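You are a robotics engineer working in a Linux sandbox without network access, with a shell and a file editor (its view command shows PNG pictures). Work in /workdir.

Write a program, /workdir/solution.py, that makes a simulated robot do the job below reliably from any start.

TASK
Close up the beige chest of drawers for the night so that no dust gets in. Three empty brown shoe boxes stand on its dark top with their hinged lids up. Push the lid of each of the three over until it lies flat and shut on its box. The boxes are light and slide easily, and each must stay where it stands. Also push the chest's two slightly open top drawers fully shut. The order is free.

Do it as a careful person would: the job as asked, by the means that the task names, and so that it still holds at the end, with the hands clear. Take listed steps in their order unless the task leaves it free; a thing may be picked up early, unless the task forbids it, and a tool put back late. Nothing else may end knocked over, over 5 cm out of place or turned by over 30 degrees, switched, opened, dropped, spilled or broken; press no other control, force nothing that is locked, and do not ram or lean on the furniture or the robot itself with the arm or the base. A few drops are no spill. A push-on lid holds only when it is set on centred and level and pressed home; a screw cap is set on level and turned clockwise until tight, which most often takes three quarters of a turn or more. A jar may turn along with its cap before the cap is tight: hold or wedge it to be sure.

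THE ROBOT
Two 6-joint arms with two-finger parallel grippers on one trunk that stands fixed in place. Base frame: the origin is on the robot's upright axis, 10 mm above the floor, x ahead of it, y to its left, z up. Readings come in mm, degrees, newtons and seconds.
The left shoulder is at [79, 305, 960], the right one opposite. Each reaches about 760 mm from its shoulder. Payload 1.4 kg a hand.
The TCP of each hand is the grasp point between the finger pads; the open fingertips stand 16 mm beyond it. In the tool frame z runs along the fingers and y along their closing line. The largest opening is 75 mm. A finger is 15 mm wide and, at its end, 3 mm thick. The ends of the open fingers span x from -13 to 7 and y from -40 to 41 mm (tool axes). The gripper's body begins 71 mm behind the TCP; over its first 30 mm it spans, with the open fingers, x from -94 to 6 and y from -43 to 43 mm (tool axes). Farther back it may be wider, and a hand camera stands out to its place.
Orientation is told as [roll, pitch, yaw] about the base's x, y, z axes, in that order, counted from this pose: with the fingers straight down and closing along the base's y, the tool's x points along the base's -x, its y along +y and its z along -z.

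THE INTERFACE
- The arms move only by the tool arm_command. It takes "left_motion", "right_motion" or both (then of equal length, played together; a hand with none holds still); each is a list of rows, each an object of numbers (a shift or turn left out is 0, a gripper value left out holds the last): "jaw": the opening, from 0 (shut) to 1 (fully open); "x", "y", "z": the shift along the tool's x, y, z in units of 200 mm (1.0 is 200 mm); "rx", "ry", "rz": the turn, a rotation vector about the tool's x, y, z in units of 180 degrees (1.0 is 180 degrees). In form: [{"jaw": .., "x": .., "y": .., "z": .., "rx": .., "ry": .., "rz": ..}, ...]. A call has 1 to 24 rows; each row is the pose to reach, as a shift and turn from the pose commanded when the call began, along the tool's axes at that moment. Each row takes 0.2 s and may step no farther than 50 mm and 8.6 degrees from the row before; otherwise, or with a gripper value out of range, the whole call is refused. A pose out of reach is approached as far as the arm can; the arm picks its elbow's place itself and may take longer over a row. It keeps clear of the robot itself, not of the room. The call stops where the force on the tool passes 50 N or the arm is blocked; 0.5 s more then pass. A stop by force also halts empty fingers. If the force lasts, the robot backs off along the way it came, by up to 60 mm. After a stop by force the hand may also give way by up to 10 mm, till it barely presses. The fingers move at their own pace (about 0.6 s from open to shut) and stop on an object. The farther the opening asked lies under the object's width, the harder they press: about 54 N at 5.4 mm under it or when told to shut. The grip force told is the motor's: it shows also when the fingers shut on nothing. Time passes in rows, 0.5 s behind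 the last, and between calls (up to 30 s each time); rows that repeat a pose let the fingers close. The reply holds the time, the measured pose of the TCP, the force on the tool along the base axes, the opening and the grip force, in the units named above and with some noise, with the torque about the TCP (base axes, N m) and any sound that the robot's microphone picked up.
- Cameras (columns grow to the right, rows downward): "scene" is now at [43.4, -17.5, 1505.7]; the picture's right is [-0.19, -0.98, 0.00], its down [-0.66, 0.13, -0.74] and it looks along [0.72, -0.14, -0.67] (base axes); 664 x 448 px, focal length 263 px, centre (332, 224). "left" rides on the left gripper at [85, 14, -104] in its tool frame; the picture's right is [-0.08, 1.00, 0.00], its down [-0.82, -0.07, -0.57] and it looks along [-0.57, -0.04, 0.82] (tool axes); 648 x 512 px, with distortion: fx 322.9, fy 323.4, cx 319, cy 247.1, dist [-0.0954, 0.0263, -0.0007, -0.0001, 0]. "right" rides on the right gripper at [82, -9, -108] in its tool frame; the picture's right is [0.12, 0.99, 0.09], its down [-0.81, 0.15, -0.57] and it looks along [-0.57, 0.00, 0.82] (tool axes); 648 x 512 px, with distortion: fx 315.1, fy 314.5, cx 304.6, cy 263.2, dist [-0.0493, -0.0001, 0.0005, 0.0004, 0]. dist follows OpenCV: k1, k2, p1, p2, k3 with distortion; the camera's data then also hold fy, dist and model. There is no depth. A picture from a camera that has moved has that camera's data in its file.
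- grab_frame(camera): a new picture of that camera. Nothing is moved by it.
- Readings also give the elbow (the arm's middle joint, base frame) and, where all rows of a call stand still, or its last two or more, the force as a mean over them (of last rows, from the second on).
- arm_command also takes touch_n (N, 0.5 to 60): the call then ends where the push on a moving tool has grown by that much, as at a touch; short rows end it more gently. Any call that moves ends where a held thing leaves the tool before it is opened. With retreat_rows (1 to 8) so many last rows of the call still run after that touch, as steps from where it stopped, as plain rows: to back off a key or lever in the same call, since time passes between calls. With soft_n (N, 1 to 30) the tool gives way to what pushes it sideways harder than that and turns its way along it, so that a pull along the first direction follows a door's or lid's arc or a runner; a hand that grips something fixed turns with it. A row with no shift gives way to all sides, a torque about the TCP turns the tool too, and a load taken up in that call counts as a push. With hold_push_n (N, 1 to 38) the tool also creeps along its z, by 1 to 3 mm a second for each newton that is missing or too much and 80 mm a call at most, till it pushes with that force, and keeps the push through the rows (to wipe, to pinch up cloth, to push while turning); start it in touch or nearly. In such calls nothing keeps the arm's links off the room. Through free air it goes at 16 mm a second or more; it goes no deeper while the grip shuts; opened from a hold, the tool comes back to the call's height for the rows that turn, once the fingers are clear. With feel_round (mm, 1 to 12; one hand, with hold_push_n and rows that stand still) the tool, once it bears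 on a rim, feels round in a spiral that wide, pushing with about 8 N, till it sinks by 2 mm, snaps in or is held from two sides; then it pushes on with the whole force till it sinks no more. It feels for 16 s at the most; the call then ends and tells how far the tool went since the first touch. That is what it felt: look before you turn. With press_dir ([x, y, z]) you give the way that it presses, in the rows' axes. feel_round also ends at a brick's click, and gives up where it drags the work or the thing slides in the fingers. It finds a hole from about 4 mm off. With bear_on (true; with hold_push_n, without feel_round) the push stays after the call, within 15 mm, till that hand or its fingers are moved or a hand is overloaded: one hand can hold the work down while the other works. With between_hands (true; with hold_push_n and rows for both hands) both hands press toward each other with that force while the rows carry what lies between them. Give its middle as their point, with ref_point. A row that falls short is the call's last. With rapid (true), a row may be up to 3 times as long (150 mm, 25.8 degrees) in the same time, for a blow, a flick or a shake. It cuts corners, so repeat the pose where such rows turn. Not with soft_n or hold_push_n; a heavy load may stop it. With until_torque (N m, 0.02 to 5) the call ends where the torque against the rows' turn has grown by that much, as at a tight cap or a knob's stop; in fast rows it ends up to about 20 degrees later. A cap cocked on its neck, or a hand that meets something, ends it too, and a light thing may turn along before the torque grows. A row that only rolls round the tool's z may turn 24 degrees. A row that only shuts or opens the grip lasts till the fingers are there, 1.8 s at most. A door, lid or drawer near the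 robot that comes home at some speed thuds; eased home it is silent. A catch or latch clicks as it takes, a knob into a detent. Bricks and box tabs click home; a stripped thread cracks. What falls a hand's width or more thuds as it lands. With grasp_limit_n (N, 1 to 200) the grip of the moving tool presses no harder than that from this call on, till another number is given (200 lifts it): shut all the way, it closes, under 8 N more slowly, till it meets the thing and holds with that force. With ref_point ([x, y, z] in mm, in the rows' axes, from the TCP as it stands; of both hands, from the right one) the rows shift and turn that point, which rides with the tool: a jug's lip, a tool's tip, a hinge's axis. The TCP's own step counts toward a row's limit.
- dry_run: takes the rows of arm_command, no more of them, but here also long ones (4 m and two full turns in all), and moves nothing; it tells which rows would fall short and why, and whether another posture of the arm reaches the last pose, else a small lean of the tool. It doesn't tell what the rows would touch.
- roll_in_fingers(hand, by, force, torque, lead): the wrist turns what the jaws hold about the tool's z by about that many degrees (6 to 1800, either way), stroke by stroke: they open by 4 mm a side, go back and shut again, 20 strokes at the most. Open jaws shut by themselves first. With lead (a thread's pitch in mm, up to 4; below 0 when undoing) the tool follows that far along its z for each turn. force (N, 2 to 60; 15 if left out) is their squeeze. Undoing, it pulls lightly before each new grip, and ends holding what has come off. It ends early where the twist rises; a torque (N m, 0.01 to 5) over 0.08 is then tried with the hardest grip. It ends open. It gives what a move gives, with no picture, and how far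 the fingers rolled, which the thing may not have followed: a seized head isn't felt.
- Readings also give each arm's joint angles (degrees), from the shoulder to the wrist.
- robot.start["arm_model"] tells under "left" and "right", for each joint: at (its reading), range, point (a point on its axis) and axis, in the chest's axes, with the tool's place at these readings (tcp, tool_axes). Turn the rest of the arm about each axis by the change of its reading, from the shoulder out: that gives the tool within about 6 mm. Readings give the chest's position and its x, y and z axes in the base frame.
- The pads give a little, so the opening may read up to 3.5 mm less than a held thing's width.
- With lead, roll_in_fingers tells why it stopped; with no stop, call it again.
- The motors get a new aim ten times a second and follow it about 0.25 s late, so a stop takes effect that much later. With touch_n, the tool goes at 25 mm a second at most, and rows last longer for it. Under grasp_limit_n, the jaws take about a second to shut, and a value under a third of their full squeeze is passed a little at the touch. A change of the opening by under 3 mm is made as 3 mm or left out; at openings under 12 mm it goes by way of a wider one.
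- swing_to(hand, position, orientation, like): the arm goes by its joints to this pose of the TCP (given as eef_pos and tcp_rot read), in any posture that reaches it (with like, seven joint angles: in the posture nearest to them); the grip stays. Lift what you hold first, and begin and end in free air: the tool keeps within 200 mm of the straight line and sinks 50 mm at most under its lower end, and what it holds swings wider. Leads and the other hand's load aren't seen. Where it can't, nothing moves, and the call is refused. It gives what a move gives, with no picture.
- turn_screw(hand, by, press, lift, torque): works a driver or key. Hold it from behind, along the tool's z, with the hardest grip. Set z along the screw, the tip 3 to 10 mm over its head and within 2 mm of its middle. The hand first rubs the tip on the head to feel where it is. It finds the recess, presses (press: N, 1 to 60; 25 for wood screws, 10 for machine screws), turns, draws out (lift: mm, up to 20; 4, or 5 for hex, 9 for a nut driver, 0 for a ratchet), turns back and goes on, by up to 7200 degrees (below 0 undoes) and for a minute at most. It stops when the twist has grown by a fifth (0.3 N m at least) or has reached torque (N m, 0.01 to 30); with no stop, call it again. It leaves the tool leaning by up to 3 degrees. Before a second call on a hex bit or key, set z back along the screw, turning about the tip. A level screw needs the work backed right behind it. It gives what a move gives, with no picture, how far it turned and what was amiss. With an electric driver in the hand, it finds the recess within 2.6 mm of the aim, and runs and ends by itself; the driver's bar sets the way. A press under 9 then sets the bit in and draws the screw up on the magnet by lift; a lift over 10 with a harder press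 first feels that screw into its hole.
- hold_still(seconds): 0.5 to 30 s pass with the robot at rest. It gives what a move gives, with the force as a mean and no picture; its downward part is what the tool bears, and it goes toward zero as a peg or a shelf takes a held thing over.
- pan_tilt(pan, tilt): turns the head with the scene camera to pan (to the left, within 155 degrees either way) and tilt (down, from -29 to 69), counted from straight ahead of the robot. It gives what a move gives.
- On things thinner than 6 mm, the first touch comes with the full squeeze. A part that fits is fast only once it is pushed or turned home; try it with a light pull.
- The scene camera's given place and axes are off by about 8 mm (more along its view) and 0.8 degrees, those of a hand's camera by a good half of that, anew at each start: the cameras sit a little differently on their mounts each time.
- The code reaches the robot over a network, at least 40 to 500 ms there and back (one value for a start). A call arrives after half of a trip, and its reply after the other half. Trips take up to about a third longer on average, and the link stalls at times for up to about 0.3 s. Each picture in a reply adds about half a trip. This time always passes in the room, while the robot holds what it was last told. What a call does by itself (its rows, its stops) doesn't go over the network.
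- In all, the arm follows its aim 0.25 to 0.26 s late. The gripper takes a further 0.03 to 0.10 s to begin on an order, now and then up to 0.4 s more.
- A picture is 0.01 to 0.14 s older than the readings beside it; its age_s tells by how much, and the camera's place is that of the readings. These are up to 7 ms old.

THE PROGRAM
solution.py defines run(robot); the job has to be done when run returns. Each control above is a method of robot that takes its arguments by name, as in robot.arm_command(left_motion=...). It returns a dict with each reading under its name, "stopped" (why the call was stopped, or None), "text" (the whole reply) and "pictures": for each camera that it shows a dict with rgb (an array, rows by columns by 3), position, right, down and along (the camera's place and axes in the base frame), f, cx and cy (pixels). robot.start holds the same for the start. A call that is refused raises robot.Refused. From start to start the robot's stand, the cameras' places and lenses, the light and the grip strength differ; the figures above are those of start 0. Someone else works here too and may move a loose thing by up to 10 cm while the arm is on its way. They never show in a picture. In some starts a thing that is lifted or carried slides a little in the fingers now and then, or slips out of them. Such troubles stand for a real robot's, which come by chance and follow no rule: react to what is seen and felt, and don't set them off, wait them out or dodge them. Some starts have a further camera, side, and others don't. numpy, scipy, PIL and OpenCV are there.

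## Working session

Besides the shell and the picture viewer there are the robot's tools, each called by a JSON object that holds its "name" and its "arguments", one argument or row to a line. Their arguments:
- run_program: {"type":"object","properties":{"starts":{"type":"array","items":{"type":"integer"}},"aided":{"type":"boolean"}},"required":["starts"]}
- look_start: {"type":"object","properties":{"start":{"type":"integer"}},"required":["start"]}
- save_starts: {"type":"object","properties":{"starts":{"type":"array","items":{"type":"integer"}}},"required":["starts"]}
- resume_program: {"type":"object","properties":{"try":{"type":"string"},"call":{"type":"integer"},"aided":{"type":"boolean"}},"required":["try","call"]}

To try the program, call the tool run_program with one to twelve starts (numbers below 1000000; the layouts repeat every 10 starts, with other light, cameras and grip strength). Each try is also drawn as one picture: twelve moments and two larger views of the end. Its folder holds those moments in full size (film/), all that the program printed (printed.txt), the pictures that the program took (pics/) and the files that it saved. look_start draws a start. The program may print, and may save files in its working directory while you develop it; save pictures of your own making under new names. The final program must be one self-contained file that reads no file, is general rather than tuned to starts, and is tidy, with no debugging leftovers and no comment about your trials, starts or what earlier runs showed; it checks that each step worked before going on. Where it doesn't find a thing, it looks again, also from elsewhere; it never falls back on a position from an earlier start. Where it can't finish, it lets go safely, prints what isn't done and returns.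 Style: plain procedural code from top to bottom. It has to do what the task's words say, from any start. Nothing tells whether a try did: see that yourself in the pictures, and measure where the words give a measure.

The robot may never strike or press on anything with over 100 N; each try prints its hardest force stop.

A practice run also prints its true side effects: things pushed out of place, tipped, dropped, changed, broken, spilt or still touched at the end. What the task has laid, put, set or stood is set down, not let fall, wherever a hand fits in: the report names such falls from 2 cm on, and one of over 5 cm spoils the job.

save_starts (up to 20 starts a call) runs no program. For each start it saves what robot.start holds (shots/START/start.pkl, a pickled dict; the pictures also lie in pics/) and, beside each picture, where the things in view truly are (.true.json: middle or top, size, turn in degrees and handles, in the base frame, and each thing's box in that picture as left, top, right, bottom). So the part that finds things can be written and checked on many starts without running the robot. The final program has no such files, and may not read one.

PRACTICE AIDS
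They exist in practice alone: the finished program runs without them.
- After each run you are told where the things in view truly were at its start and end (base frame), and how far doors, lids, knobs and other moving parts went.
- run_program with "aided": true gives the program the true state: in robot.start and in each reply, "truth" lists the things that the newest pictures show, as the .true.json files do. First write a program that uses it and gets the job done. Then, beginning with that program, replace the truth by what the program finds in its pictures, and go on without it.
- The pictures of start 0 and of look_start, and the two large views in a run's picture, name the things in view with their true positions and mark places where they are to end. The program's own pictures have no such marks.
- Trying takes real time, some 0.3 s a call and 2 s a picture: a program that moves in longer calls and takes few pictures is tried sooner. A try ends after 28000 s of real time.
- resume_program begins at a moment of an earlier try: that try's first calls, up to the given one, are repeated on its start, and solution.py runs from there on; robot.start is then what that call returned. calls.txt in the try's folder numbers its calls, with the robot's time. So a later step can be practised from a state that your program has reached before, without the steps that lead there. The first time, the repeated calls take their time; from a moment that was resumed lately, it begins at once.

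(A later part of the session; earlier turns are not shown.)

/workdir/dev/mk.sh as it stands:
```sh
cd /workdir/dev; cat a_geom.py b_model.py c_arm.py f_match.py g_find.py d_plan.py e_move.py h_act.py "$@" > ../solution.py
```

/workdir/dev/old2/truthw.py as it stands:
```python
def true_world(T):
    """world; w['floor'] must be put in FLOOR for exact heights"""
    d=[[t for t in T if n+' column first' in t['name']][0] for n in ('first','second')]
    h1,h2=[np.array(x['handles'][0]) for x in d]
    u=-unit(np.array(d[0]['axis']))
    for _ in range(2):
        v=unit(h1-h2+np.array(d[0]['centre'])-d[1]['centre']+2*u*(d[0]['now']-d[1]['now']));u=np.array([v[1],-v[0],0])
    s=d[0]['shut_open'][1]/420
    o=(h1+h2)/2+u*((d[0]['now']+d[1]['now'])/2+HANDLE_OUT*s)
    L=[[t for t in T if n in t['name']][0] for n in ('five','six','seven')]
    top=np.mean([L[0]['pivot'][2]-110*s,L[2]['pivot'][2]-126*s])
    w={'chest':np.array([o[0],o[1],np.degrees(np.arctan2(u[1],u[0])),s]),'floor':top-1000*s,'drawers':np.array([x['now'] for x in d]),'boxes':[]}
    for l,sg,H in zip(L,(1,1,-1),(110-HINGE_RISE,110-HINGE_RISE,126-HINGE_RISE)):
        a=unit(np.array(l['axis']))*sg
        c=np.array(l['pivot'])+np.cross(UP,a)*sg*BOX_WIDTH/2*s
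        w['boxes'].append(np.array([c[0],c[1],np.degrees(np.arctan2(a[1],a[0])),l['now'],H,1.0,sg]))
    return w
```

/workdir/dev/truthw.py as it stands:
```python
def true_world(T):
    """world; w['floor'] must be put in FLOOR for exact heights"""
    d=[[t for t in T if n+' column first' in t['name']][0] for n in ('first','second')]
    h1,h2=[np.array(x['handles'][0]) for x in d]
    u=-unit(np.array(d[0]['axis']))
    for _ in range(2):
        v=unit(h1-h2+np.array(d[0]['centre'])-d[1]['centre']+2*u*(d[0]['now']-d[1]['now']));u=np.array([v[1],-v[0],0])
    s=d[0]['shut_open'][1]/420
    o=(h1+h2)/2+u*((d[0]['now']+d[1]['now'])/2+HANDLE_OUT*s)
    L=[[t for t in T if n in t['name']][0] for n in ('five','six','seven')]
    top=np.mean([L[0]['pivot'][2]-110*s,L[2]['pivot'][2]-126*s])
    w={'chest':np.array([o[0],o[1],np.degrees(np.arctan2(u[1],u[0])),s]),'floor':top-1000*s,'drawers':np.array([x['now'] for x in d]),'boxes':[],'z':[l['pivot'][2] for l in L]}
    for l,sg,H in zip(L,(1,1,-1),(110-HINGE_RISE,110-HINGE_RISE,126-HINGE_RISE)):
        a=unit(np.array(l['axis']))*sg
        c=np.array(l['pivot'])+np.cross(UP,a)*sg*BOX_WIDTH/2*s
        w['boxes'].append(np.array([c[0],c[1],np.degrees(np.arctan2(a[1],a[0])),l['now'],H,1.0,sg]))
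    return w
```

{"name": "run_program", "arguments": {
  "starts": [3000,3111,3222,3333,3444,3555,3666,3777,3888,3999]
}}

```text
start 3000: the program ran to its end; ended at 373 s after 142 calls; force stops 0; side effects: none; picture: runs/030_start3000/film.png
truly, at the start (base frame, mm): size thirty-five praia box lid middle [575.0, 125.0, 1121.0], turned to 85.2 degrees (shut 0.0, open 165.0); size thirty-seven praia box lid middle [541.0, -208.0, 1137.0], turned to 93.0 degrees (shut 0.0, open 165.0); size thirty-six praia box lid middle [549.0, -139.0, 1122.0], turned to 90.1 degrees (shut 0.0, open 165.0); insole chest second column first drawer middle [534.0, -277.0, 754.0], slid to 55.2 (shut 0.0, open 387.0); insole chest first column first drawer middle [588.0, 169.0, 754.0], slid to 55.2 (shut 0.0, open 387.0); shoe box middle [596.0, 203.0, 961.0], turned 165.0 degrees; lid middle [549.0, -543.0, 1025.0], turned -8.0 degrees; soda crystals tub middle [549.0, -543.0, 968.0], turned -8.0 degrees; shoe box middle [530.0, -302.0, 968.0], turned -7.0 degrees; insole middle [501.0, -385.0, 704.0], turned 176.0 degrees; insole middle [581.0, 281.0, 704.0], turned 174.0 degrees; insole middle [568.0, 171.0, 704.0], turned 172.0 degrees; shoe box middle [560.0, -50.0, 961.0], turned 173.0 degrees
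truly, at the end (base frame, mm): size thirty-five praia box lid middle [602.0, 211.0, 1009.0], turned to -0.0 degrees (shut 0.0, open 165.0); size thirty-seven praia box lid middle [531.0, -307.0, 1023.0], turned to -0.0 degrees (shut 0.0, open 165.0); size thirty-six praia box lid middle [569.0, -27.0, 1009.0], turned to -0.0 degrees (shut 0.0, open 165.0); insole chest second column first drawer middle [589.0, -284.0, 754.0], slid to -0.0 (shut 0.0, open 387.0); insole chest first column first drawer middle [642.0, 163.0, 754.0], slid to -0.0 (shut 0.0, open 387.0)
truly, parts that move: size thirty-five praia box lid turns from 0 (shut) to 165 (open) degrees: 85.2 at the start, -0 to 85.2 on the way, -0 at the end; size thirty-seven praia box lid turns from 0 (shut) to 165 (open) degrees: 93 at the start, -0 to 93 on the way, -0 at the end; size thirty-six praia box lid turns from 0 (shut) to 165 (open) degrees: 90.1 at the start, -0 to 90.2 on the way, -0 at the end; insole chest second column first drawer slides from 0 (shut) to 387 (open) mm: 55.2 at the start, -0 to 55.2 on the way, -0 at the end; insole chest first column first drawer slides from 0 (shut) to 387 (open) mm: 55.2 at the start, -0 to 55.2 on the way, -0 at the end; insole chest first column second drawer slides from 0 (shut) to 387 (open) mm: 0 at the start, 0 to 0 on the way, 0 at the end; insole chest second column second drawer slides from 0 (shut) to 387 (open) mm: 0 at the start, 0 to 0 on the way, 0 at the end; small spray bottle trigger turns from 0 (shut) to 20 (open) degrees: -0 at the start, -0 to -0 on the way, -0 at the end

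start 3111: the program ran to its end; ended at 343 s after 146 calls; force stops 0; side effects: none; picture: runs/030_start3111/film.png
truly, at the start (base frame, mm): size thirty-five praia box lid middle [610.0, 347.0, 1176.0], turned to 97.0 degrees (shut 0.0, open 165.0); size thirty-seven praia box lid middle [581.0, 21.0, 1192.0], turned to 87.6 degrees (shut 0.0, open 165.0); size thirty-six praia box lid middle [569.0, 92.0, 1177.0], turned to 96.0 degrees (shut 0.0, open 165.0); insole chest second column first drawer middle [557.0, -43.0, 796.0], slid to 57.3 (shut 0.0, open 401.0); insole chest first column first drawer middle [612.0, 419.0, 796.0], slid to 57.3 (shut 0.0, open 401.0); shoe box middle [591.0, 195.0, 1010.0], turned 168.0 degrees; shoe box middle [620.0, 453.0, 1010.0], turned 174.0 degrees; soda crystals tub middle [583.0, -324.0, 1018.0], turned 29.0 degrees; lid middle [583.0, -324.0, 1077.0], turned 29.0 degrees; insole middle [578.0, 308.0, 743.0], turned 172.0 degrees; insole chest third column first drawer middle [558.0, -513.0, 796.0], slid to 0.0 (shut 0.0, open 401.0); insole middle [592.0, 422.0, 743.0], turned 172.0 degrees; insole middle [550.0, 73.0, 743.0], turned 174.0 degrees; shoe box middle [564.0, -65.0, 1017.0], turned -11.0 degrees
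truly, at the end (base frame, mm): size thirty-five praia box lid middle [625.0, 472.0, 1060.0], turned to -0.0 degrees (shut 0.0, open 165.0); size thirty-seven praia box lid middle [561.0, -82.0, 1075.0], turned to -0.0 degrees (shut 0.0, open 165.0); size thirty-six praia box lid middle [596.0, 211.0, 1060.0], turned to -0.0 degrees (shut 0.0, open 165.0); insole chest second column first drawer middle [614.0, -50.0, 796.0], slid to -0.0 (shut 0.0, open 401.0); insole chest first column first drawer middle [669.0, 413.0, 796.0], slid to -0.0 (shut 0.0, open 401.0); shoe last middle [-346.0, 482.0, 1022.0], turned -97.0 degrees; shoe last middle [-346.0, 484.0, 1112.0], turned 83.0 degrees; shoe last middle [-346.0, 482.0, 1201.0], turned -97.0 degrees
truly, parts that move: size thirty-five praia box lid turns from 0 (shut) to 165 (open) degrees: 97 at the start, -0 to 97 on the way, -0 at the end; size thirty-seven praia box lid turns from 0 (shut) to 165 (open) degrees: 87.6 at the start, -0 to 87.6 on the way, -0 at the end; size thirty-six praia box lid turns from 0 (shut) to 165 (open) degrees: 96 at the start, -0 to 96 on the way, -0 at the end; insole chest second column first drawer slides from 0 (shut) to 401 (open) mm: 57.3 at the start, -0 to 57.3 on the way, -0 at the end; insole chest first column first drawer slides from 0 (shut) to 401 (open) mm: 57.3 at the start, -0 to 57.3 on the way, -0 at the end; insole chest third column first drawer slides from 0 (shut) to 401 (open) mm: 0 at the start, 0 to 0 on the way, 0 at the end; insole chest first column second drawer slides from 0 (shut) to 401 (open) mm: 0 at the start, 0 to 0 on the way, 0 at the end; insole chest second column second drawer slides from 0 (shut) to 401 (open) mm: 0 at the start, 0 to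 0 on the way, 0 at the end

start 3222: the program ran to its end; ended at 294 s after 137 calls; force stops 1, the hardest at 50 N; side effects: none; picture: runs/030_start3222/film.png
truly, at the start (base frame, mm): size thirty-five praia box lid middle [520.0, 433.0, 1185.0], turned to 97.0 degrees (shut 0.0, open 165.0); size thirty-seven praia box lid middle [552.0, 96.0, 1201.0], turned to 93.0 degrees (shut 0.0, open 165.0); size thirty-six praia box lid middle [552.0, 184.0, 1185.0], turned to 85.3 degrees (shut 0.0, open 165.0); insole chest second column first drawer middle [537.0, 28.0, 803.0], slid to 57.5 (shut 0.0, open 403.0); insole chest first column first drawer middle [517.0, 495.0, 803.0], slid to 57.5 (shut 0.0, open 403.0); shoe box middle [514.0, 540.0, 1018.0], turned -177.0 degrees; water bottle middle [507.0, -216.0, 1068.0], turned -121.0 degrees; lid middle [507.0, -216.0, 1167.0], turned -121.0 degrees; insole middle [496.0, 494.0, 750.0], turned -179.0 degrees; insole middle [492.0, 609.0, 750.0], turned -176.0 degrees; insole chest third column first drawer middle [614.0, -437.0, 803.0], slid to 0.0 (shut 0.0, open 403.0)
truly, at the end (base frame, mm): size thirty-five praia box lid middle [522.0, 560.0, 1068.0], turned to -0.0 degrees (shut 0.0, open 165.0); size thirty-seven praia box lid middle [540.0, -12.0, 1083.0], turned to -0.0 degrees (shut 0.0, open 165.0); size thirty-six praia box lid middle [531.0, 293.0, 1068.0], turned to -0.0 degrees (shut 0.0, open 165.0); insole chest second column first drawer middle [594.0, 30.0, 803.0], slid to -0.0 (shut 0.0, open 403.0); insole chest first column first drawer middle [575.0, 498.0, 803.0], slid to -0.0 (shut 0.0, open 403.0); shoe box middle [522.0, 542.0, 1018.0], turned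 -179.0 degrees
truly, parts that move: size thirty-five praia box lid turns from 0 (shut) to 165 (open) degrees: 97 at the start, -0 to 97 on the way, -0 at the end; size thirty-seven praia box lid turns from 0 (shut) to 165 (open) degrees: 93 at the start, -0 to 93 on the way, -0 at the end; size thirty-six praia box lid turns from 0 (shut) to 165 (open) degrees: 85.3 at the start, -0 to 85.3 on the way, -0 at the end; insole chest second column first drawer slides from 0 (shut) to 403 (open) mm: 57.5 at the start, -0 to 57.5 on the way, -0 at the end; insole chest first column first drawer slides from 0 (shut) to 403 (open) mm: 57.5 at the start, -0 to 57.5 on the way, -0 at the end; insole chest third column first drawer slides from 0 (shut) to 403 (open) mm: 0 at the start, 0 to 0 on the way, 0 at the end; insole chest first column second drawer slides from 0 (shut) to 403 (open) mm: 0 at the start, 0 to 0 on the way, 0 at the end; insole chest second column second drawer slides from 0 (shut) to 403 (open) mm: 0 at the start, 0 to 0 on the way, 0 at the end

start 3333: the program ran to its end; ended at 312 s after 145 calls; force stops 0; side effects: none; picture: runs/030_start3333/film.png
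truly, at the start (base frame, mm): size thirty-five praia box lid middle [538.0, 368.0, 1185.0], turned to 108.0 degrees (shut 0.0, open 165.0); size thirty-seven praia box lid middle [541.0, 65.0, 1205.0], turned to 93.0 degrees (shut 0.0, open 165.0); size thirty-six praia box lid middle [534.0, 136.0, 1190.0], turned to 89.9 degrees (shut 0.0, open 165.0); insole chest second column first drawer middle [520.0, -5.0, 804.0], slid to 58.0 (shut 0.0, open 406.0); insole chest first column first drawer middle [548.0, 466.0, 804.0], slid to 58.0 (shut 0.0, open 406.0); shoe box middle [544.0, 498.0, 1021.0], turned 177.0 degrees; insole chest third column first drawer middle [550.0, -479.0, 804.0], slid to 0.0 (shut 0.0, open 406.0)
truly, at the end (base frame, mm): size thirty-five praia box lid middle [547.0, 515.0, 1071.0], turned to -0.0 degrees (shut 0.0, open 165.0); size thirty-seven praia box lid middle [528.0, -50.0, 1087.0], turned to -0.0 degrees (shut 0.0, open 165.0); size thirty-six praia box lid middle [539.0, 235.0, 1071.0], turned to -0.0 degrees (shut 0.0, open 165.0); insole chest second column first drawer middle [578.0, -9.0, 804.0], slid to -0.0 (shut 0.0, open 406.0); insole chest first column first drawer middle [606.0, 462.0, 804.0], slid to -0.0 (shut 0.0, open 406.0)
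truly, parts that move: size thirty-five praia box lid turns from 0 (shut) to 165 (open) degrees: 108 at the start, -0 to 108.9 on the way, -0 at the end; size thirty-seven praia box lid turns from 0 (shut) to 165 (open) degrees: 93 at the start, -0 to 93 on the way, -0 at the end; size thirty-six praia box lid turns from 0 (shut) to 165 (open) degrees: 89.9 at the start, -0 to 90.2 on the way, -0 at the end; insole chest second column first drawer slides from 0 (shut) to 406 (open) mm: 58 at the start, -0 to 58 on the way, -0 at the end; insole chest first column first drawer slides from 0 (shut) to 406 (open) mm: 58 at the start, -0 to 58 on the way, -0 at the end; insole chest third column first drawer slides from 0 (shut) to 406 (open) mm: 0 at the start, 0 to 0 on the way, 0 at the end; insole chest first column second drawer slides from 0 (shut) to 406 (open) mm: 0 at the start, 0 to 0 on the way, 0 at the end; insole chest second column second drawer slides from 0 (shut) to 406 (open) mm: 0 at the start, 0 to 0 on the way, 0 at the end

start 3444: the program ran to its end; ended at 367 s after 144 calls; force stops 0; side effects: none; picture: runs/030_start3444/film.png
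truly, at the start (base frame, mm): size thirty-five praia box lid middle [649.0, 381.0, 1177.0], turned to 90.7 degrees (shut 0.0, open 165.0); size thirty-seven praia box lid middle [622.0, 41.0, 1193.0], turned to 93.0 degrees (shut 0.0, open 165.0); size thirty-six praia box lid middle [636.0, 121.0, 1177.0], turned to 89.3 degrees (shut 0.0, open 165.0); insole chest second column first drawer middle [604.0, -28.0, 794.0], slid to 57.6 (shut 0.0, open 403.0); insole chest first column first drawer middle [650.0, 438.0, 794.0], slid to 57.6 (shut 0.0, open 403.0); insole middle [572.0, -141.0, 741.0], turned 177.0 degrees; insole middle [618.0, 325.0, 741.0], turned 173.0 degrees; shoe box middle [632.0, 213.0, 1009.0], turned -178.0 degrees; insole chest third column first drawer middle [616.0, -500.0, 794.0], slid to 0.0 (shut 0.0, open 403.0); insole middle [629.0, 440.0, 741.0], turned 173.0 degrees; insole middle [595.0, 88.0, 741.0], turned 175.0 degrees; kitchen roll middle [637.0, -393.0, 1068.0], turned -72.0 degrees; shoe box middle [602.0, -56.0, 1017.0], turned -12.0 degrees; shoe box middle [655.0, 475.0, 1009.0], turned 176.0 degrees; insole middle [583.0, -26.0, 741.0], turned 175.0 degrees
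truly, at the end (base frame, mm): size thirty-five praia box lid middle [661.0, 494.0, 1059.0], turned to -0.0 degrees (shut 0.0, open 165.0); size thirty-seven praia box lid middle [605.0, -75.0, 1075.0], turned to -0.0 degrees (shut 0.0, open 165.0); size thirty-six praia box lid middle [635.0, 234.0, 1059.0], turned to -0.0 degrees (shut 0.0, open 165.0); insole chest second column first drawer middle [661.0, -34.0, 794.0], slid to -0.0 (shut 0.0, open 403.0); insole chest first column first drawer middle [707.0, 433.0, 794.0], slid to -0.0 (shut 0.0, open 403.0); shoe last middle [-315.0, 481.0, 1021.0], turned -96.0 degrees; shoe last middle [-315.0, 483.0, 1112.0], turned 84.0 degrees; shoe last middle [-315.0, 481.0, 1202.0], turned -96.0 degrees
truly, parts that move: size thirty-five praia box lid turns from 0 (shut) to 165 (open) degrees: 90.7 at the start, -0 to 90.7 on the way, -0 at the end; size thirty-seven praia box lid turns from 0 (shut) to 165 (open) degrees: 93 at the start, -0 to 93 on the way, -0 at the end; size thirty-six praia box lid turns from 0 (shut) to 165 (open) degrees: 89.3 at the start, -0 to 89.3 on the way, -0 at the end; insole chest second column first drawer slides from 0 (shut) to 403 (open) mm: 57.6 at the start, -0 to 57.6 on the way, -0 at the end; insole chest first column first drawer slides from 0 (shut) to 403 (open) mm: 57.6 at the start, -0 to 57.6 on the way, -0 at the end; insole chest third column first drawer slides from 0 (shut) to 403 (open) mm: 0 at the start, 0 to 0 on the way, 0 at the end; insole chest first column second drawer slides from 0 (shut) to 403 (open) mm: 0 at the start, 0 to 0 on the way, 0 at the end; insole chest second column second drawer slides from 0 (shut) to 403 (open) mm: 0 at the start,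 0 to 0 on the way, 0 at the end

start 3555: the program ran to its end; ended at 330 s after 144 calls; force stops 0; side effects: none; picture: runs/030_start3555/film.png
truly, at the start (base frame, mm): size thirty-five praia box lid middle [577.0, 367.0, 1151.0], turned to 97.0 degrees (shut 0.0, open 165.0); size thirty-seven praia box lid middle [556.0, 67.0, 1165.0], turned to 100.4 degrees (shut 0.0, open 165.0); size thirty-six praia box lid middle [570.0, 135.0, 1151.0], turned to 85.6 degrees (shut 0.0, open 165.0); insole chest second column first drawer middle [557.0, -22.0, 778.0], slid to 56.1 (shut 0.0, open 392.0); insole chest first column first drawer middle [582.0, 433.0, 778.0], slid to 56.1 (shut 0.0, open 392.0); shoe box middle [582.0, 470.0, 988.0], turned 177.0 degrees; shoe box middle [576.0, 216.0, 988.0], turned 176.0 degrees; insole chest third column first drawer middle [587.0, -480.0, 778.0], slid to 0.0 (shut 0.0, open 392.0); lid middle [655.0, -334.0, 1053.0], turned 71.0 degrees; insole middle [562.0, 434.0, 727.0], turned 175.0 degrees; soda crystals tub middle [655.0, -334.0, 996.0], turned 71.0 degrees
truly, at the end (base frame, mm): size thirty-five praia box lid middle [584.0, 480.0, 1036.0], turned to -0.0 degrees (shut 0.0, open 165.0); size thirty-seven praia box lid middle [563.0, -58.0, 1051.0], turned to -0.0 degrees (shut 0.0, open 165.0); size thirty-six praia box lid middle [577.0, 234.0, 1036.0], turned to -0.0 degrees (shut 0.0, open 165.0); insole chest second column first drawer middle [613.0, -25.0, 778.0], slid to -0.0 (shut 0.0, open 392.0); insole chest first column first drawer middle [638.0, 430.0, 778.0], slid to -0.0 (shut 0.0, open 392.0); shoe last middle [-358.0, 435.0, 1000.0], turned -93.0 degrees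; shoe last middle [-357.0, 437.0, 1087.0], turned 87.0 degrees
truly, parts that move: size thirty-five praia box lid turns from 0 (shut) to 165 (open) degrees: 97 at the start, -0 to 97 on the way, -0 at the end; size thirty-seven praia box lid turns from 0 (shut) to 165 (open) degrees: 100.4 at the start, -0 to 101.2 on the way, -0 at the end; size thirty-six praia box lid turns from 0 (shut) to 165 (open) degrees: 85.6 at the start, -0 to 85.6 on the way, -0 at the end; insole chest second column first drawer slides from 0 (shut) to 392 (open) mm: 56.1 at the start, -0 to 56.1 on the way, -0 at the end; insole chest first column first drawer slides from 0 (shut) to 392 (open) mm: 56.1 at the start, -0 to 56.1 on the way, -0 at the end; insole chest third column first drawer slides from 0 (shut) to 392 (open) mm: 0 at the start, 0 to 0 on the way, 0 at the end; insole chest first column second drawer slides from 0 (shut) to 392 (open) mm: 0 at the start, 0 to 0 on the way, 0 at the end; insole chest second column second drawer slides from 0 (shut) to 392 (open) mm: 0 at the start, 0 to 0 on the way, 0 at the end

start 3666: the program ran to its end; ended at 290 s after 140 calls; force stops 0; side effects: none; picture: runs/030_start3666/film.png
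truly, at the start (base frame, mm): size thirty-five praia box lid middle [548.0, 464.0, 1143.0], turned to 87.1 degrees (shut 0.0, open 165.0); size thirty-seven praia box lid middle [552.0, 93.0, 1156.0], turned to 79.9 degrees (shut 0.0, open 165.0); size thirty-six praia box lid middle [553.0, 193.0, 1143.0], turned to 85.5 degrees (shut 0.0, open 165.0); insole chest second column first drawer middle [559.0, 55.0, 775.0], slid to 55.4 (shut 0.0, open 388.0); insole chest first column first drawer middle [544.0, 506.0, 775.0], slid to 55.4 (shut 0.0, open 388.0); shoe box middle [542.0, 548.0, 982.0], turned -176.0 degrees; insole chest third column first drawer middle [629.0, -393.0, 775.0], slid to 0.0 (shut 0.0, open 388.0); insole middle [542.0, -56.0, 724.0], turned -175.0 degrees; shoe box middle [551.0, 274.0, 982.0], turned -178.0 degrees; shoe box middle [561.0, 23.0, 989.0], turned 8.0 degrees; insole middle [524.0, 505.0, 724.0], turned -179.0 degrees; insole middle [528.0, 394.0, 724.0], turned -179.0 degrees; insole middle [521.0, 616.0, 724.0], turned -177.0 degrees; insole middle [539.0, 55.0, 724.0], turned -177.0 degrees
truly, at the end (base frame, mm): size thirty-five praia box lid middle [548.0, 557.0, 1030.0], turned to -0.0 degrees (shut 0.0, open 165.0); size thirty-seven praia box lid middle [568.0, 2.0, 1045.0], turned to -0.0 degrees (shut 0.0, open 165.0); size thirty-six praia box lid middle [561.0, 289.0, 1030.0], turned to -0.0 degrees (shut 0.0, open 165.0); insole chest second column first drawer middle [614.0, 57.0, 775.0], slid to -0.0 (shut 0.0, open 388.0); insole chest first column first drawer middle [599.0, 507.0, 775.0], slid to -0.0 (shut 0.0, open 388.0)
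truly, parts that move: size thirty-five praia box lid turns from 0 (shut) to 165 (open) degrees: 87.1 at the start, -0 to 87.2 on the way, -0 at the end; size thirty-seven praia box lid turns from 0 (shut) to 165 (open) degrees: 79.9 at the start, -0 to 79.9 on the way, -0 at the end; size thirty-six praia box lid turns from 0 (shut) to 165 (open) degrees: 85.5 at the start, -0 to 85.5 on the way, -0 at the end; insole chest second column first drawer slides from 0 (shut) to 388 (open) mm: 55.4 at the start, -0 to 55.4 on the way, -0 at the end; insole chest first column first drawer slides from 0 (shut) to 388 (open) mm: 55.4 at the start, -0 to 55.4 on the way, -0 at the end; insole chest third column first drawer slides from 0 (shut) to 388 (open) mm: 0 at the start, 0 to 0 on the way, 0 at the end; insole chest first column second drawer slides from 0 (shut) to 388 (open) mm: 0 at the start, 0 to 0 on the way, 0 at the end; insole chest second column second drawer slides from 0 (shut) to 388 (open) mm: 0 at the start, 0 to 0 on the way, 0 at the end

start 3777: the program ran to its end; ended at 188 s after 97 calls; force stops 0; side effects: open box tipped; open box on the floor; open box was pushed out of place; open box was pushed out of place; open box was dropped, not set down; picture: runs/030_start3777/film.png
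truly, at the start (base frame, mm): size thirty-five praia box lid middle [594.0, -130.0, 1263.0], turned to 91.8 degrees (shut 0.0, open 165.0); size thirty-seven praia box lid middle [583.0, -514.0, 1277.0], turned to 80.1 degrees (shut 0.0, open 165.0); size thirty-six praia box lid middle [600.0, -424.0, 1263.0], turned to 91.1 degrees (shut 0.0, open 165.0); insole chest second column first drawer middle [579.0, -568.0, 854.0], slid to 61.5 (shut 0.0, open 431.0); insole chest first column first drawer middle [593.0, -68.0, 854.0], slid to 61.5 (shut 0.0, open 431.0); shoe box middle [576.0, -592.0, 1091.0], turned -5.0 degrees; shoe box middle [594.0, -323.0, 1083.0], turned -176.0 degrees; insole middle [560.0, -445.0, 797.0], turned 179.0 degrees; insole middle [557.0, -568.0, 797.0], turned 179.0 degrees; insole middle [574.0, 55.0, 797.0], turned 180.0 degrees; shoe box middle [601.0, -27.0, 1083.0], turned 176.0 degrees
truly, at the end (base frame, mm): size thirty-five praia box lid middle [612.0, -120.0, 1207.0], turned to 34.4 degrees (shut 0.0, open 165.0); size thirty-seven praia box lid middle [-46.0, -1052.0, 93.0], turned to -0.0 degrees (shut 0.0, open 165.0); size thirty-six praia box lid middle [621.0, -448.0, 1263.0], turned to 91.0 degrees (shut 0.0, open 165.0); insole chest second column first drawer middle [641.0, -570.0, 854.0], slid to -0.0 (shut 0.0, open 431.0); insole chest first column first drawer middle [654.0, -70.0, 854.0], slid to -0.0 (shut 0.0, open 431.0)
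truly, parts that move: size thirty-five praia box lid turns from 0 (shut) to 165 (open) degrees: 91.8 at the start, 34.1 to 91.8 on the way, 34.4 at the end; size thirty-seven praia box lid turns from 0 (shut) to 165 (open) degrees: 80.1 at the start, -0 to 80.1 on the way, -0 at the end; size thirty-six praia box lid turns from 0 (shut) to 165 (open) degrees: 91.1 at the start, 91 to 91.1 on the way, 91 at the end; insole chest second column first drawer slides from 0 (shut) to 431 (open) mm: 61.5 at the start, -0 to 61.5 on the way, -0 at the end; insole chest first column first drawer slides from 0 (shut) to 431 (open) mm: 61.5 at the start, -0 to 61.5 on the way, -0 at the end; insole chest first column second drawer slides from 0 (shut) to 431 (open) mm: 0 at the start, 0 to 0 on the way, 0 at the end; insole chest second column second drawer slides from 0 (shut) to 431 (open) mm: 0 at the start, 0 to 0 on the way, 0 at the end
Stopped: I could not get a clear view to check the last step.
Not done: the lid of box 2 from the left was not seen to be shut.
Not done: the lid of box 1 from the left was not seen to be shut.
Not done: the lid of box 3 from the left was not seen to be shut.

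start 3888: the program ran to its end; ended at 348 s after 156 calls; force stops 0; side effects: none; picture: runs/030_start3888/film.png
truly, at the start (base frame, mm): size thirty-five praia box lid middle [659.0, 182.0, 1172.0], turned to 86.0 degrees (shut 0.0, open 165.0); size thirty-seven praia box lid middle [648.0, -153.0, 1186.0], turned to 100.1 degrees (shut 0.0, open 165.0); size thirty-six praia box lid middle [646.0, -102.0, 1172.0], turned to 96.0 degrees (shut 0.0, open 165.0); insole chest second column first drawer middle [652.0, -240.0, 794.0], slid to 56.8 (shut 0.0, open 398.0); insole chest first column first drawer middle [659.0, 222.0, 794.0], slid to 56.8 (shut 0.0, open 398.0); insole middle [630.0, -353.0, 742.0], turned -178.0 degrees; insole middle [632.0, -240.0, 742.0], turned -180.0 degrees; shoe box middle [649.0, -265.0, 1014.0], turned 1.0 degrees; insole middle [641.0, 336.0, 742.0], turned -180.0 degrees; shoe box middle [662.0, 266.0, 1006.0], turned 178.0 degrees; insole middle [639.0, 223.0, 742.0], turned 178.0 degrees; insole middle [634.0, -126.0, 742.0], turned -180.0 degrees; insole middle [637.0, 109.0, 742.0], turned 178.0 degrees; water bottle middle [669.0, -498.0, 1056.0], turned -118.0 degrees
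truly, at the end (base frame, mm): size thirty-five praia box lid middle [664.0, 283.0, 1056.0], turned to -0.0 degrees (shut 0.0, open 165.0); size thirty-seven praia box lid middle [650.0, -281.0, 1071.0], turned to -0.0 degrees (shut 0.0, open 165.0); size thirty-six praia box lid middle [665.0, 24.0, 1056.0], turned to -0.0 degrees (shut 0.0, open 165.0); insole chest second column first drawer middle [709.0, -241.0, 794.0], slid to -0.0 (shut 0.0, open 398.0); insole chest first column first drawer middle [716.0, 222.0, 794.0], slid to -0.0 (shut 0.0, open 398.0)
truly, parts that move: size thirty-five praia box lid turns from 0 (shut) to 165 (open) degrees: 86 at the start, -0 to 86.1 on the way, -0 at the end; size thirty-seven praia box lid turns from 0 (shut) to 165 (open) degrees: 100.1 at the start, -0 to 100.1 on the way, -0 at the end; size thirty-six praia box lid turns from 0 (shut) to 165 (open) degrees: 96 at the start, -0 to 96 on the way, -0 at the end; insole chest second column first drawer slides from 0 (shut) to 398 (open) mm: 56.8 at the start, -0 to 56.8 on the way, -0 at the end; insole chest first column first drawer slides from 0 (shut) to 398 (open) mm: 56.8 at the start, -0 to 56.8 on the way, -0 at the end; insole chest first column second drawer slides from 0 (shut) to 398 (open) mm: 0 at the start, 0 to 0 on the way, 0 at the end; insole chest second column second drawer slides from 0 (shut) to 398 (open) mm: 0 at the start, 0 to 0 on the way, 0 at the end

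start 3999: the program ran to its end; ended at 302 s after 143 calls; force stops 0; side effects: open box was pushed out of place; picture: runs/030_start3999/film.png
truly, at the start (base frame, mm): size thirty-five praia box lid middle [574.0, 206.0, 1171.0], turned to 89.9 degrees (shut 0.0, open 165.0); size thirty-seven praia box lid middle [572.0, -143.0, 1186.0], turned to 93.0 degrees (shut 0.0, open 165.0); size thirty-six praia box lid middle [584.0, -89.0, 1169.0], turned to 101.8 degrees (shut 0.0, open 165.0); insole chest second column first drawer middle [579.0, -206.0, 789.0], slid to 57.4 (shut 0.0, open 402.0); insole chest first column first drawer middle [575.0, 260.0, 789.0], slid to 57.4 (shut 0.0, open 402.0); insole middle [559.0, -322.0, 736.0], turned -177.0 degrees; shoe box middle [578.0, -241.0, 1011.0], turned 4.0 degrees; insole middle [558.0, -207.0, 736.0], turned -179.0 degrees; shoe box middle [573.0, 299.0, 1003.0], turned -180.0 degrees; insole middle [557.0, -92.0, 736.0], turned -178.0 degrees; insole middle [553.0, 375.0, 736.0], turned -178.0 degrees
truly, at the end (base frame, mm): size thirty-five praia box lid middle [572.0, 387.0, 1053.0], turned to -0.0 degrees (shut 0.0, open 165.0); size thirty-seven praia box lid middle [580.0, -262.0, 1068.0], turned to -0.0 degrees (shut 0.0, open 165.0); size thirty-six praia box lid middle [585.0, 46.0, 1053.0], turned to -0.0 degrees (shut 0.0, open 165.0); insole chest second column first drawer middle [636.0, -206.0, 789.0], slid to -0.0 (shut 0.0, open 402.0); insole chest first column first drawer middle [632.0, 261.0, 789.0], slid to -0.0 (shut 0.0, open 402.0)
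truly, parts that move: size thirty-five praia box lid turns from 0 (shut) to 165 (open) degrees: 89.9 at the start, -0 to 89.9 on the way, -0 at the end; size thirty-seven praia box lid turns from 0 (shut) to 165 (open) degrees: 93 at the start, -0 to 93 on the way, -0 at the end; size thirty-six praia box lid turns from 0 (shut) to 165 (open) degrees: 101.8 at the start, -0 to 101.8 on the way, -0 at the end; insole chest second column first drawer slides from 0 (shut) to 402 (open) mm: 57.4 at the start, -0 to 57.4 on the way, -0 at the end; insole chest first column first drawer slides from 0 (shut) to 402 (open) mm: 57.4 at the start, -0 to 57.4 on the way, -0 at the end; insole chest first column second drawer slides from 0 (shut) to 402 (open) mm: 0 at the start, 0 to 0 on the way, 0 at the end; insole chest second column second drawer slides from 0 (shut) to 402 (open) mm: 0 at the start, 0 to 0 on the way, 0 at the end
```

View /workdir/runs/030_start3777/film.png

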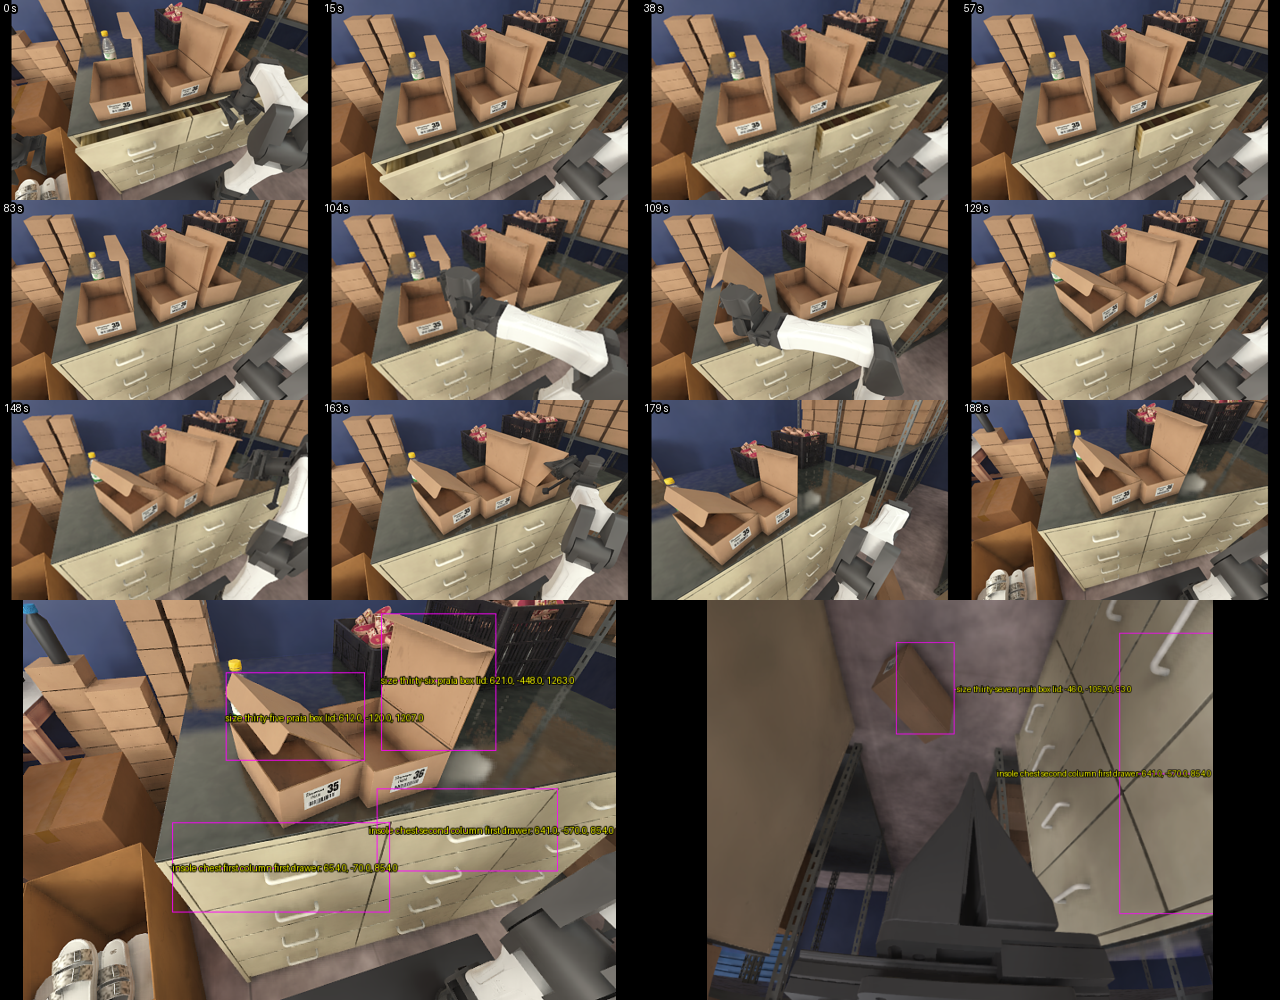

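```bash
cd /workdir/runs; ls 030_start3777/pics | grep png | tr '\n' ' '; echo; cut -c1-150 030_start3777/calls.txt | tail -62; cat ../dev/peek.py | head -30; grep -n -i 'stop' 030_start3222/calls.txt | cut -c1-250
```

```text
000_left.png 000_right.png 000_scene.png 000_side.png 009_scene.png 011_scene.png 030_scene.png 044_scene.png 049_right.png 052_right.png 053_scene.png 059_scene.png 061_scene.png 063_scene.png 065_scene.png 076_scene.png 078_scene.png 080_scene.png 082_scene.png 086_right.png 088_right.png 089_scene.png 094_scene.png 096_scene.png 098_scene.png 107_scene.png 109_scene.png 111_scene.png 113_scene.png 115_scene.png 
36 93.3 s arm_command
37 93.4 s grab_frame
38 97.0 s arm_command
39 97.1 s grab_frame
40 98.4 s grab_frame
41 100.9 s arm_command
42 102.3 s arm_command
43 104.0 s arm_command
44 105.9 s arm_command
45 106.0 s grab_frame
46 107.7 s arm_command
47 107.8 s grab_frame
48 109.4 s arm_command
49 109.5 s grab_frame
50 111.0 s arm_command
51 111.1 s grab_frame
52 112.5 s arm_command
53 114.3 s arm_command
54 115.4 s arm_command
55 117.6 s arm_command
56 123.5 s arm_command
57 127.4 s arm_command
58 128.4 s arm_command
59 129.2 s swing_to
60 129.2 s grab_frame
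61 132.2 s pan_tilt
62 132.3 s grab_frame
63 135.6 s pan_tilt
64 135.8 s grab_frame
65 139.0 s pan_tilt
66 139.1 s grab_frame
67 146.3 s arm_command
68 147.9 s arm_command
69 147.9 s grab_frame
70 151.4 s arm_command
71 151.5 s grab_frame
72 152.4 s grab_frame
73 154.9 s arm_command
74 156.3 s arm_command
75 158.0 s arm_command
76 159.6 s arm_command
77 159.6 s grab_frame
78 161.4 s arm_command
79 161.5 s grab_frame
80 163.3 s arm_command
81 163.3 s grab_frame
82 164.7 s arm_command
83 166.3 s arm_command
84 167.4 s arm_command
85 169.6 s arm_command
86 173.9 s arm_command
87 174.9 s arm_command
88 175.7 s swing_to
89 175.7 s grab_frame
90 178.7 s pan_tilt
91 178.8 s grab_frame
92 182.0 s pan_tilt
93 182.1 s grab_frame
94 185.2 s pan_tilt
95 185.2 s grab_frame
96 188.2 s pan_tilt
97 188.3 s grab_frame
import numpy as np
def run(robot):
    print(robot.start['text'][:1500])
    for c in ('scene','left','side'):
        try: robot.grab_frame(camera=c)
        except Exception as e: print(e)
```

```bash
cd /workdir/dev; sh mk.sh truthw.py z_log.py; cd ../runs; python - <<'E'
from PIL import Image
import glob
def sheet(d,names,out,cols=3):
    ims=[Image.open(f'{d}/pics/{n}.png').convert('RGB').resize((600,420)) for n in names]
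    S=Image.new('RGB',(600*cols,420*((len(ims)+cols-1)//cols)))
    for i,m in enumerate(ims): S.paste(m,(600*(i%cols),420*(i//cols)))
    S.save(out)
sheet('030_start3777',['049_right','052_right','053_scene','059_scene','063_scene','065_scene','086_right','088_right','098_scene'],'/workdir/dev/s3777.png')
E
ls 030_start3999/pics | grep png | tr '\n' ' '; ls 030_start3777/film
```

```text
000_left.png 000_right.png 000_scene.png 000_side.png 009_scene.png 010_scene.png 022_scene.png 044_scene.png 049_left.png 052_left.png 053_scene.png 059_scene.png 061_scene.png 063_scene.png 074_scene.png 079_right.png 082_right.png 083_scene.png 089_scene.png 091_scene.png 093_scene.png 095_scene.png 107_scene.png 112_right.png 114_right.png 115_scene.png 120_scene.png 122_scene.png 124_scene.png 126_scene.png 135_scene.png 147_scene.png 160_scene.png 172_scene.png 00_0s.png
01_15s.png
02_38s.png
03_57s.png
04_83s.png
05_104s.png
06_109s.png
07_129s.png
08_148s.png
09_163s.png
10_179s.png
11_188s.png
```

{"name": "run_program", "arguments": {
  "starts": [3777,3999,3222],
  "aided": true
}}

```text
start 3777: the program ran to its end; ended at 299 s after 144 calls; force stops 0; side effects: open box was pushed out of place; picture: runs/031_start3777/film.png
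truly, at the start (base frame, mm): size thirty-five praia box lid middle [594.0, -130.0, 1263.0], turned to 91.8 degrees (shut 0.0, open 165.0); size thirty-seven praia box lid middle [583.0, -514.0, 1277.0], turned to 80.1 degrees (shut 0.0, open 165.0); size thirty-six praia box lid middle [600.0, -424.0, 1263.0], turned to 91.1 degrees (shut 0.0, open 165.0); insole chest second column first drawer middle [579.0, -568.0, 854.0], slid to 61.5 (shut 0.0, open 431.0); insole chest first column first drawer middle [593.0, -68.0, 854.0], slid to 61.5 (shut 0.0, open 431.0); shoe box middle [576.0, -592.0, 1091.0], turned -5.0 degrees; shoe box middle [594.0, -323.0, 1083.0], turned -176.0 degrees; insole middle [560.0, -445.0, 797.0], turned 179.0 degrees; insole middle [557.0, -568.0, 797.0], turned 179.0 degrees; insole middle [574.0, 55.0, 797.0], turned 180.0 degrees; shoe box middle [601.0, -27.0, 1083.0], turned 176.0 degrees
truly, at the end (base frame, mm): size thirty-five praia box lid middle [579.0, -8.0, 1137.0], turned to -0.0 degrees (shut 0.0, open 165.0); size thirty-seven praia box lid middle [574.0, -685.0, 1153.0], turned to -0.0 degrees (shut 0.0, open 165.0); size thirty-six praia box lid middle [590.0, -310.0, 1137.0], turned to -0.0 degrees (shut 0.0, open 165.0); insole chest second column first drawer middle [641.0, -570.0, 854.0], slid to -0.0 (shut 0.0, open 431.0); insole chest first column first drawer middle [654.0, -70.0, 854.0], slid to -0.0 (shut 0.0, open 431.0)
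truly, parts that move: size thirty-five praia box lid turns from 0 (shut) to 165 (open) degrees: 91.8 at the start, -0 to 91.8 on the way, -0 at the end; size thirty-seven praia box lid turns from 0 (shut) to 165 (open) degrees: 80.1 at the start, -0 to 80.1 on the way, -0 at the end; size thirty-six praia box lid turns from 0 (shut) to 165 (open) degrees: 91.1 at the start, -0 to 91.1 on the way, -0 at the end; insole chest second column first drawer slides from 0 (shut) to 431 (open) mm: 61.5 at the start, -0 to 61.5 on the way, -0 at the end; insole chest first column first drawer slides from 0 (shut) to 431 (open) mm: 61.5 at the start, -0 to 61.5 on the way, -0 at the end; insole chest first column second drawer slides from 0 (shut) to 431 (open) mm: 0 at the start, 0 to 0 on the way, 0 at the end; insole chest second column second drawer slides from 0 (shut) to 431 (open) mm: 0 at the start, 0 to 0 on the way, 0 at the end
END [-0. -0.] [-0. -0. -0.] moved [24.8  6.7 75.2] yaw [-2.9  0.  14.9]

start 3999: the program ran to its end; ended at 300 s after 144 calls; force stops 0; side effects: open box was pushed out of place; picture: runs/031_start3999/film.png
truly, at the start (base frame, mm): size thirty-five praia box lid middle [574.0, 206.0, 1171.0], turned to 89.9 degrees (shut 0.0, open 165.0); size thirty-seven praia box lid middle [572.0, -143.0, 1186.0], turned to 93.0 degrees (shut 0.0, open 165.0); size thirty-six praia box lid middle [584.0, -89.0, 1169.0], turned to 101.8 degrees (shut 0.0, open 165.0); insole chest second column first drawer middle [579.0, -206.0, 789.0], slid to 57.4 (shut 0.0, open 402.0); insole chest first column first drawer middle [575.0, 260.0, 789.0], slid to 57.4 (shut 0.0, open 402.0); insole middle [559.0, -322.0, 736.0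], turned -177.0 degrees; shoe box middle [578.0, -241.0, 1011.0], turned 4.0 degrees; insole middle [558.0, -207.0, 736.0], turned -179.0 degrees; shoe box middle [573.0, 299.0, 1003.0], turned -180.0 degrees; insole middle [557.0, -92.0, 736.0], turned -178.0 degrees; insole middle [553.0, 375.0, 736.0], turned -178.0 degrees
truly, at the end (base frame, mm): size thirty-five praia box lid middle [576.0, 381.0, 1053.0], turned to -0.0 degrees (shut 0.0, open 165.0); size thirty-seven praia box lid middle [579.0, -258.0, 1068.0], turned to -0.0 degrees (shut 0.0, open 165.0); size thirty-six praia box lid middle [583.0, 45.0, 1053.0], turned to -0.0 degrees (shut 0.0, open 165.0); insole chest second column first drawer middle [636.0, -206.0, 789.0], slid to -0.0 (shut 0.0, open 402.0); insole chest first column first drawer middle [632.0, 261.0, 789.0], slid to -0.0 (shut 0.0, open 402.0)
truly, parts that move: size thirty-five praia box lid turns from 0 (shut) to 165 (open) degrees: 89.9 at the start, -0 to 89.9 on the way, -0 at the end; size thirty-seven praia box lid turns from 0 (shut) to 165 (open) degrees: 93 at the start, -0 to 93 on the way, -0 at the end; size thirty-six praia box lid turns from 0 (shut) to 165 (open) degrees: 101.8 at the start, -0 to 101.8 on the way, -0 at the end; insole chest second column first drawer slides from 0 (shut) to 402 (open) mm: 57.4 at the start, -0 to 57.4 on the way, -0 at the end; insole chest first column first drawer slides from 0 (shut) to 402 (open) mm: 57.4 at the start, -0 to 57.4 on the way, -0 at the end; insole chest first column second drawer slides from 0 (shut) to 402 (open) mm: 0 at the start, 0 to 0 on the way, 0 at the end; insole chest second column second drawer slides from 0 (shut) to 402 (open) mm: 0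 at the start, 0 to 0 on the way, 0 at the end
END [-0. -0.] [-0. -0. -0.] moved [65.7  0.9  1. ] yaw [-24.8  -1.1   0.6]

start 3222: the program ran to its end; ended at 296 s after 141 calls; force stops 0; side effects: none; picture: runs/031_start3222/film.png
truly, at the start (base frame, mm): size thirty-five praia box lid middle [520.0, 433.0, 1185.0], turned to 97.0 degrees (shut 0.0, open 165.0); size thirty-seven praia box lid middle [552.0, 96.0, 1201.0], turned to 93.0 degrees (shut 0.0, open 165.0); size thirty-six praia box lid middle [552.0, 184.0, 1185.0], turned to 85.3 degrees (shut 0.0, open 165.0); insole chest second column first drawer middle [537.0, 28.0, 803.0], slid to 57.5 (shut 0.0, open 403.0); insole chest first column first drawer middle [517.0, 495.0, 803.0], slid to 57.5 (shut 0.0, open 403.0); shoe box middle [514.0, 540.0, 1018.0], turned -177.0 degrees; water bottle middle [507.0, -216.0, 1068.0], turned -121.0 degrees; lid middle [507.0, -216.0, 1167.0], turned -121.0 degrees; insole middle [496.0, 494.0, 750.0], turned -179.0 degrees; insole middle [492.0, 609.0, 750.0], turned -176.0 degrees; insole chest third column first drawer middle [614.0, -437.0, 803.0], slid to 0.0 (shut 0.0, open 403.0)
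truly, at the end (base frame, mm): size thirty-five praia box lid middle [518.0, 555.0, 1068.0], turned to -0.0 degrees (shut 0.0, open 165.0); size thirty-seven praia box lid middle [545.0, -22.0, 1083.0], turned to -0.0 degrees (shut 0.0, open 165.0); size thirty-six praia box lid middle [539.0, 292.0, 1068.0], turned to -0.0 degrees (shut 0.0, open 165.0); insole chest second column first drawer middle [594.0, 30.0, 803.0], slid to -0.0 (shut 0.0, open 403.0); insole chest first column first drawer middle [575.0, 498.0, 803.0], slid to -0.0 (shut 0.0, open 403.0); shoe box middle [519.0, 537.0, 1018.0], turned -178.0 degrees
truly, parts that move: size thirty-five praia box lid turns from 0 (shut) to 165 (open) degrees: 97 at the start, -0 to 97 on the way, -0 at the end; size thirty-seven praia box lid turns from 0 (shut) to 165 (open) degrees: 93 at the start, -0 to 93 on the way, -0 at the end; size thirty-six praia box lid turns from 0 (shut) to 165 (open) degrees: 85.3 at the start, -0 to 85.3 on the way, -0 at the end; insole chest second column first drawer slides from 0 (shut) to 403 (open) mm: 57.5 at the start, -0 to 57.5 on the way, -0 at the end; insole chest first column first drawer slides from 0 (shut) to 403 (open) mm: 57.5 at the start, -0 to 57.5 on the way, -0 at the end; insole chest third column first drawer slides from 0 (shut) to 403 (open) mm: 0 at the start, 0 to 0 on the way, 0 at the end; insole chest first column second drawer slides from 0 (shut) to 403 (open) mm: 0 at the start, 0 to 0 on the way, 0 at the end; insole chest second column second drawer slides from 0 (shut) to 403 (open) mm: 0 at the start, 0 to 0 on the way, 0 at the end
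END [-0. -0.] [-0. -0. -0.] moved [ 4.4 12.2  1.1] yaw [-1.1 -1.1  1.1]
```

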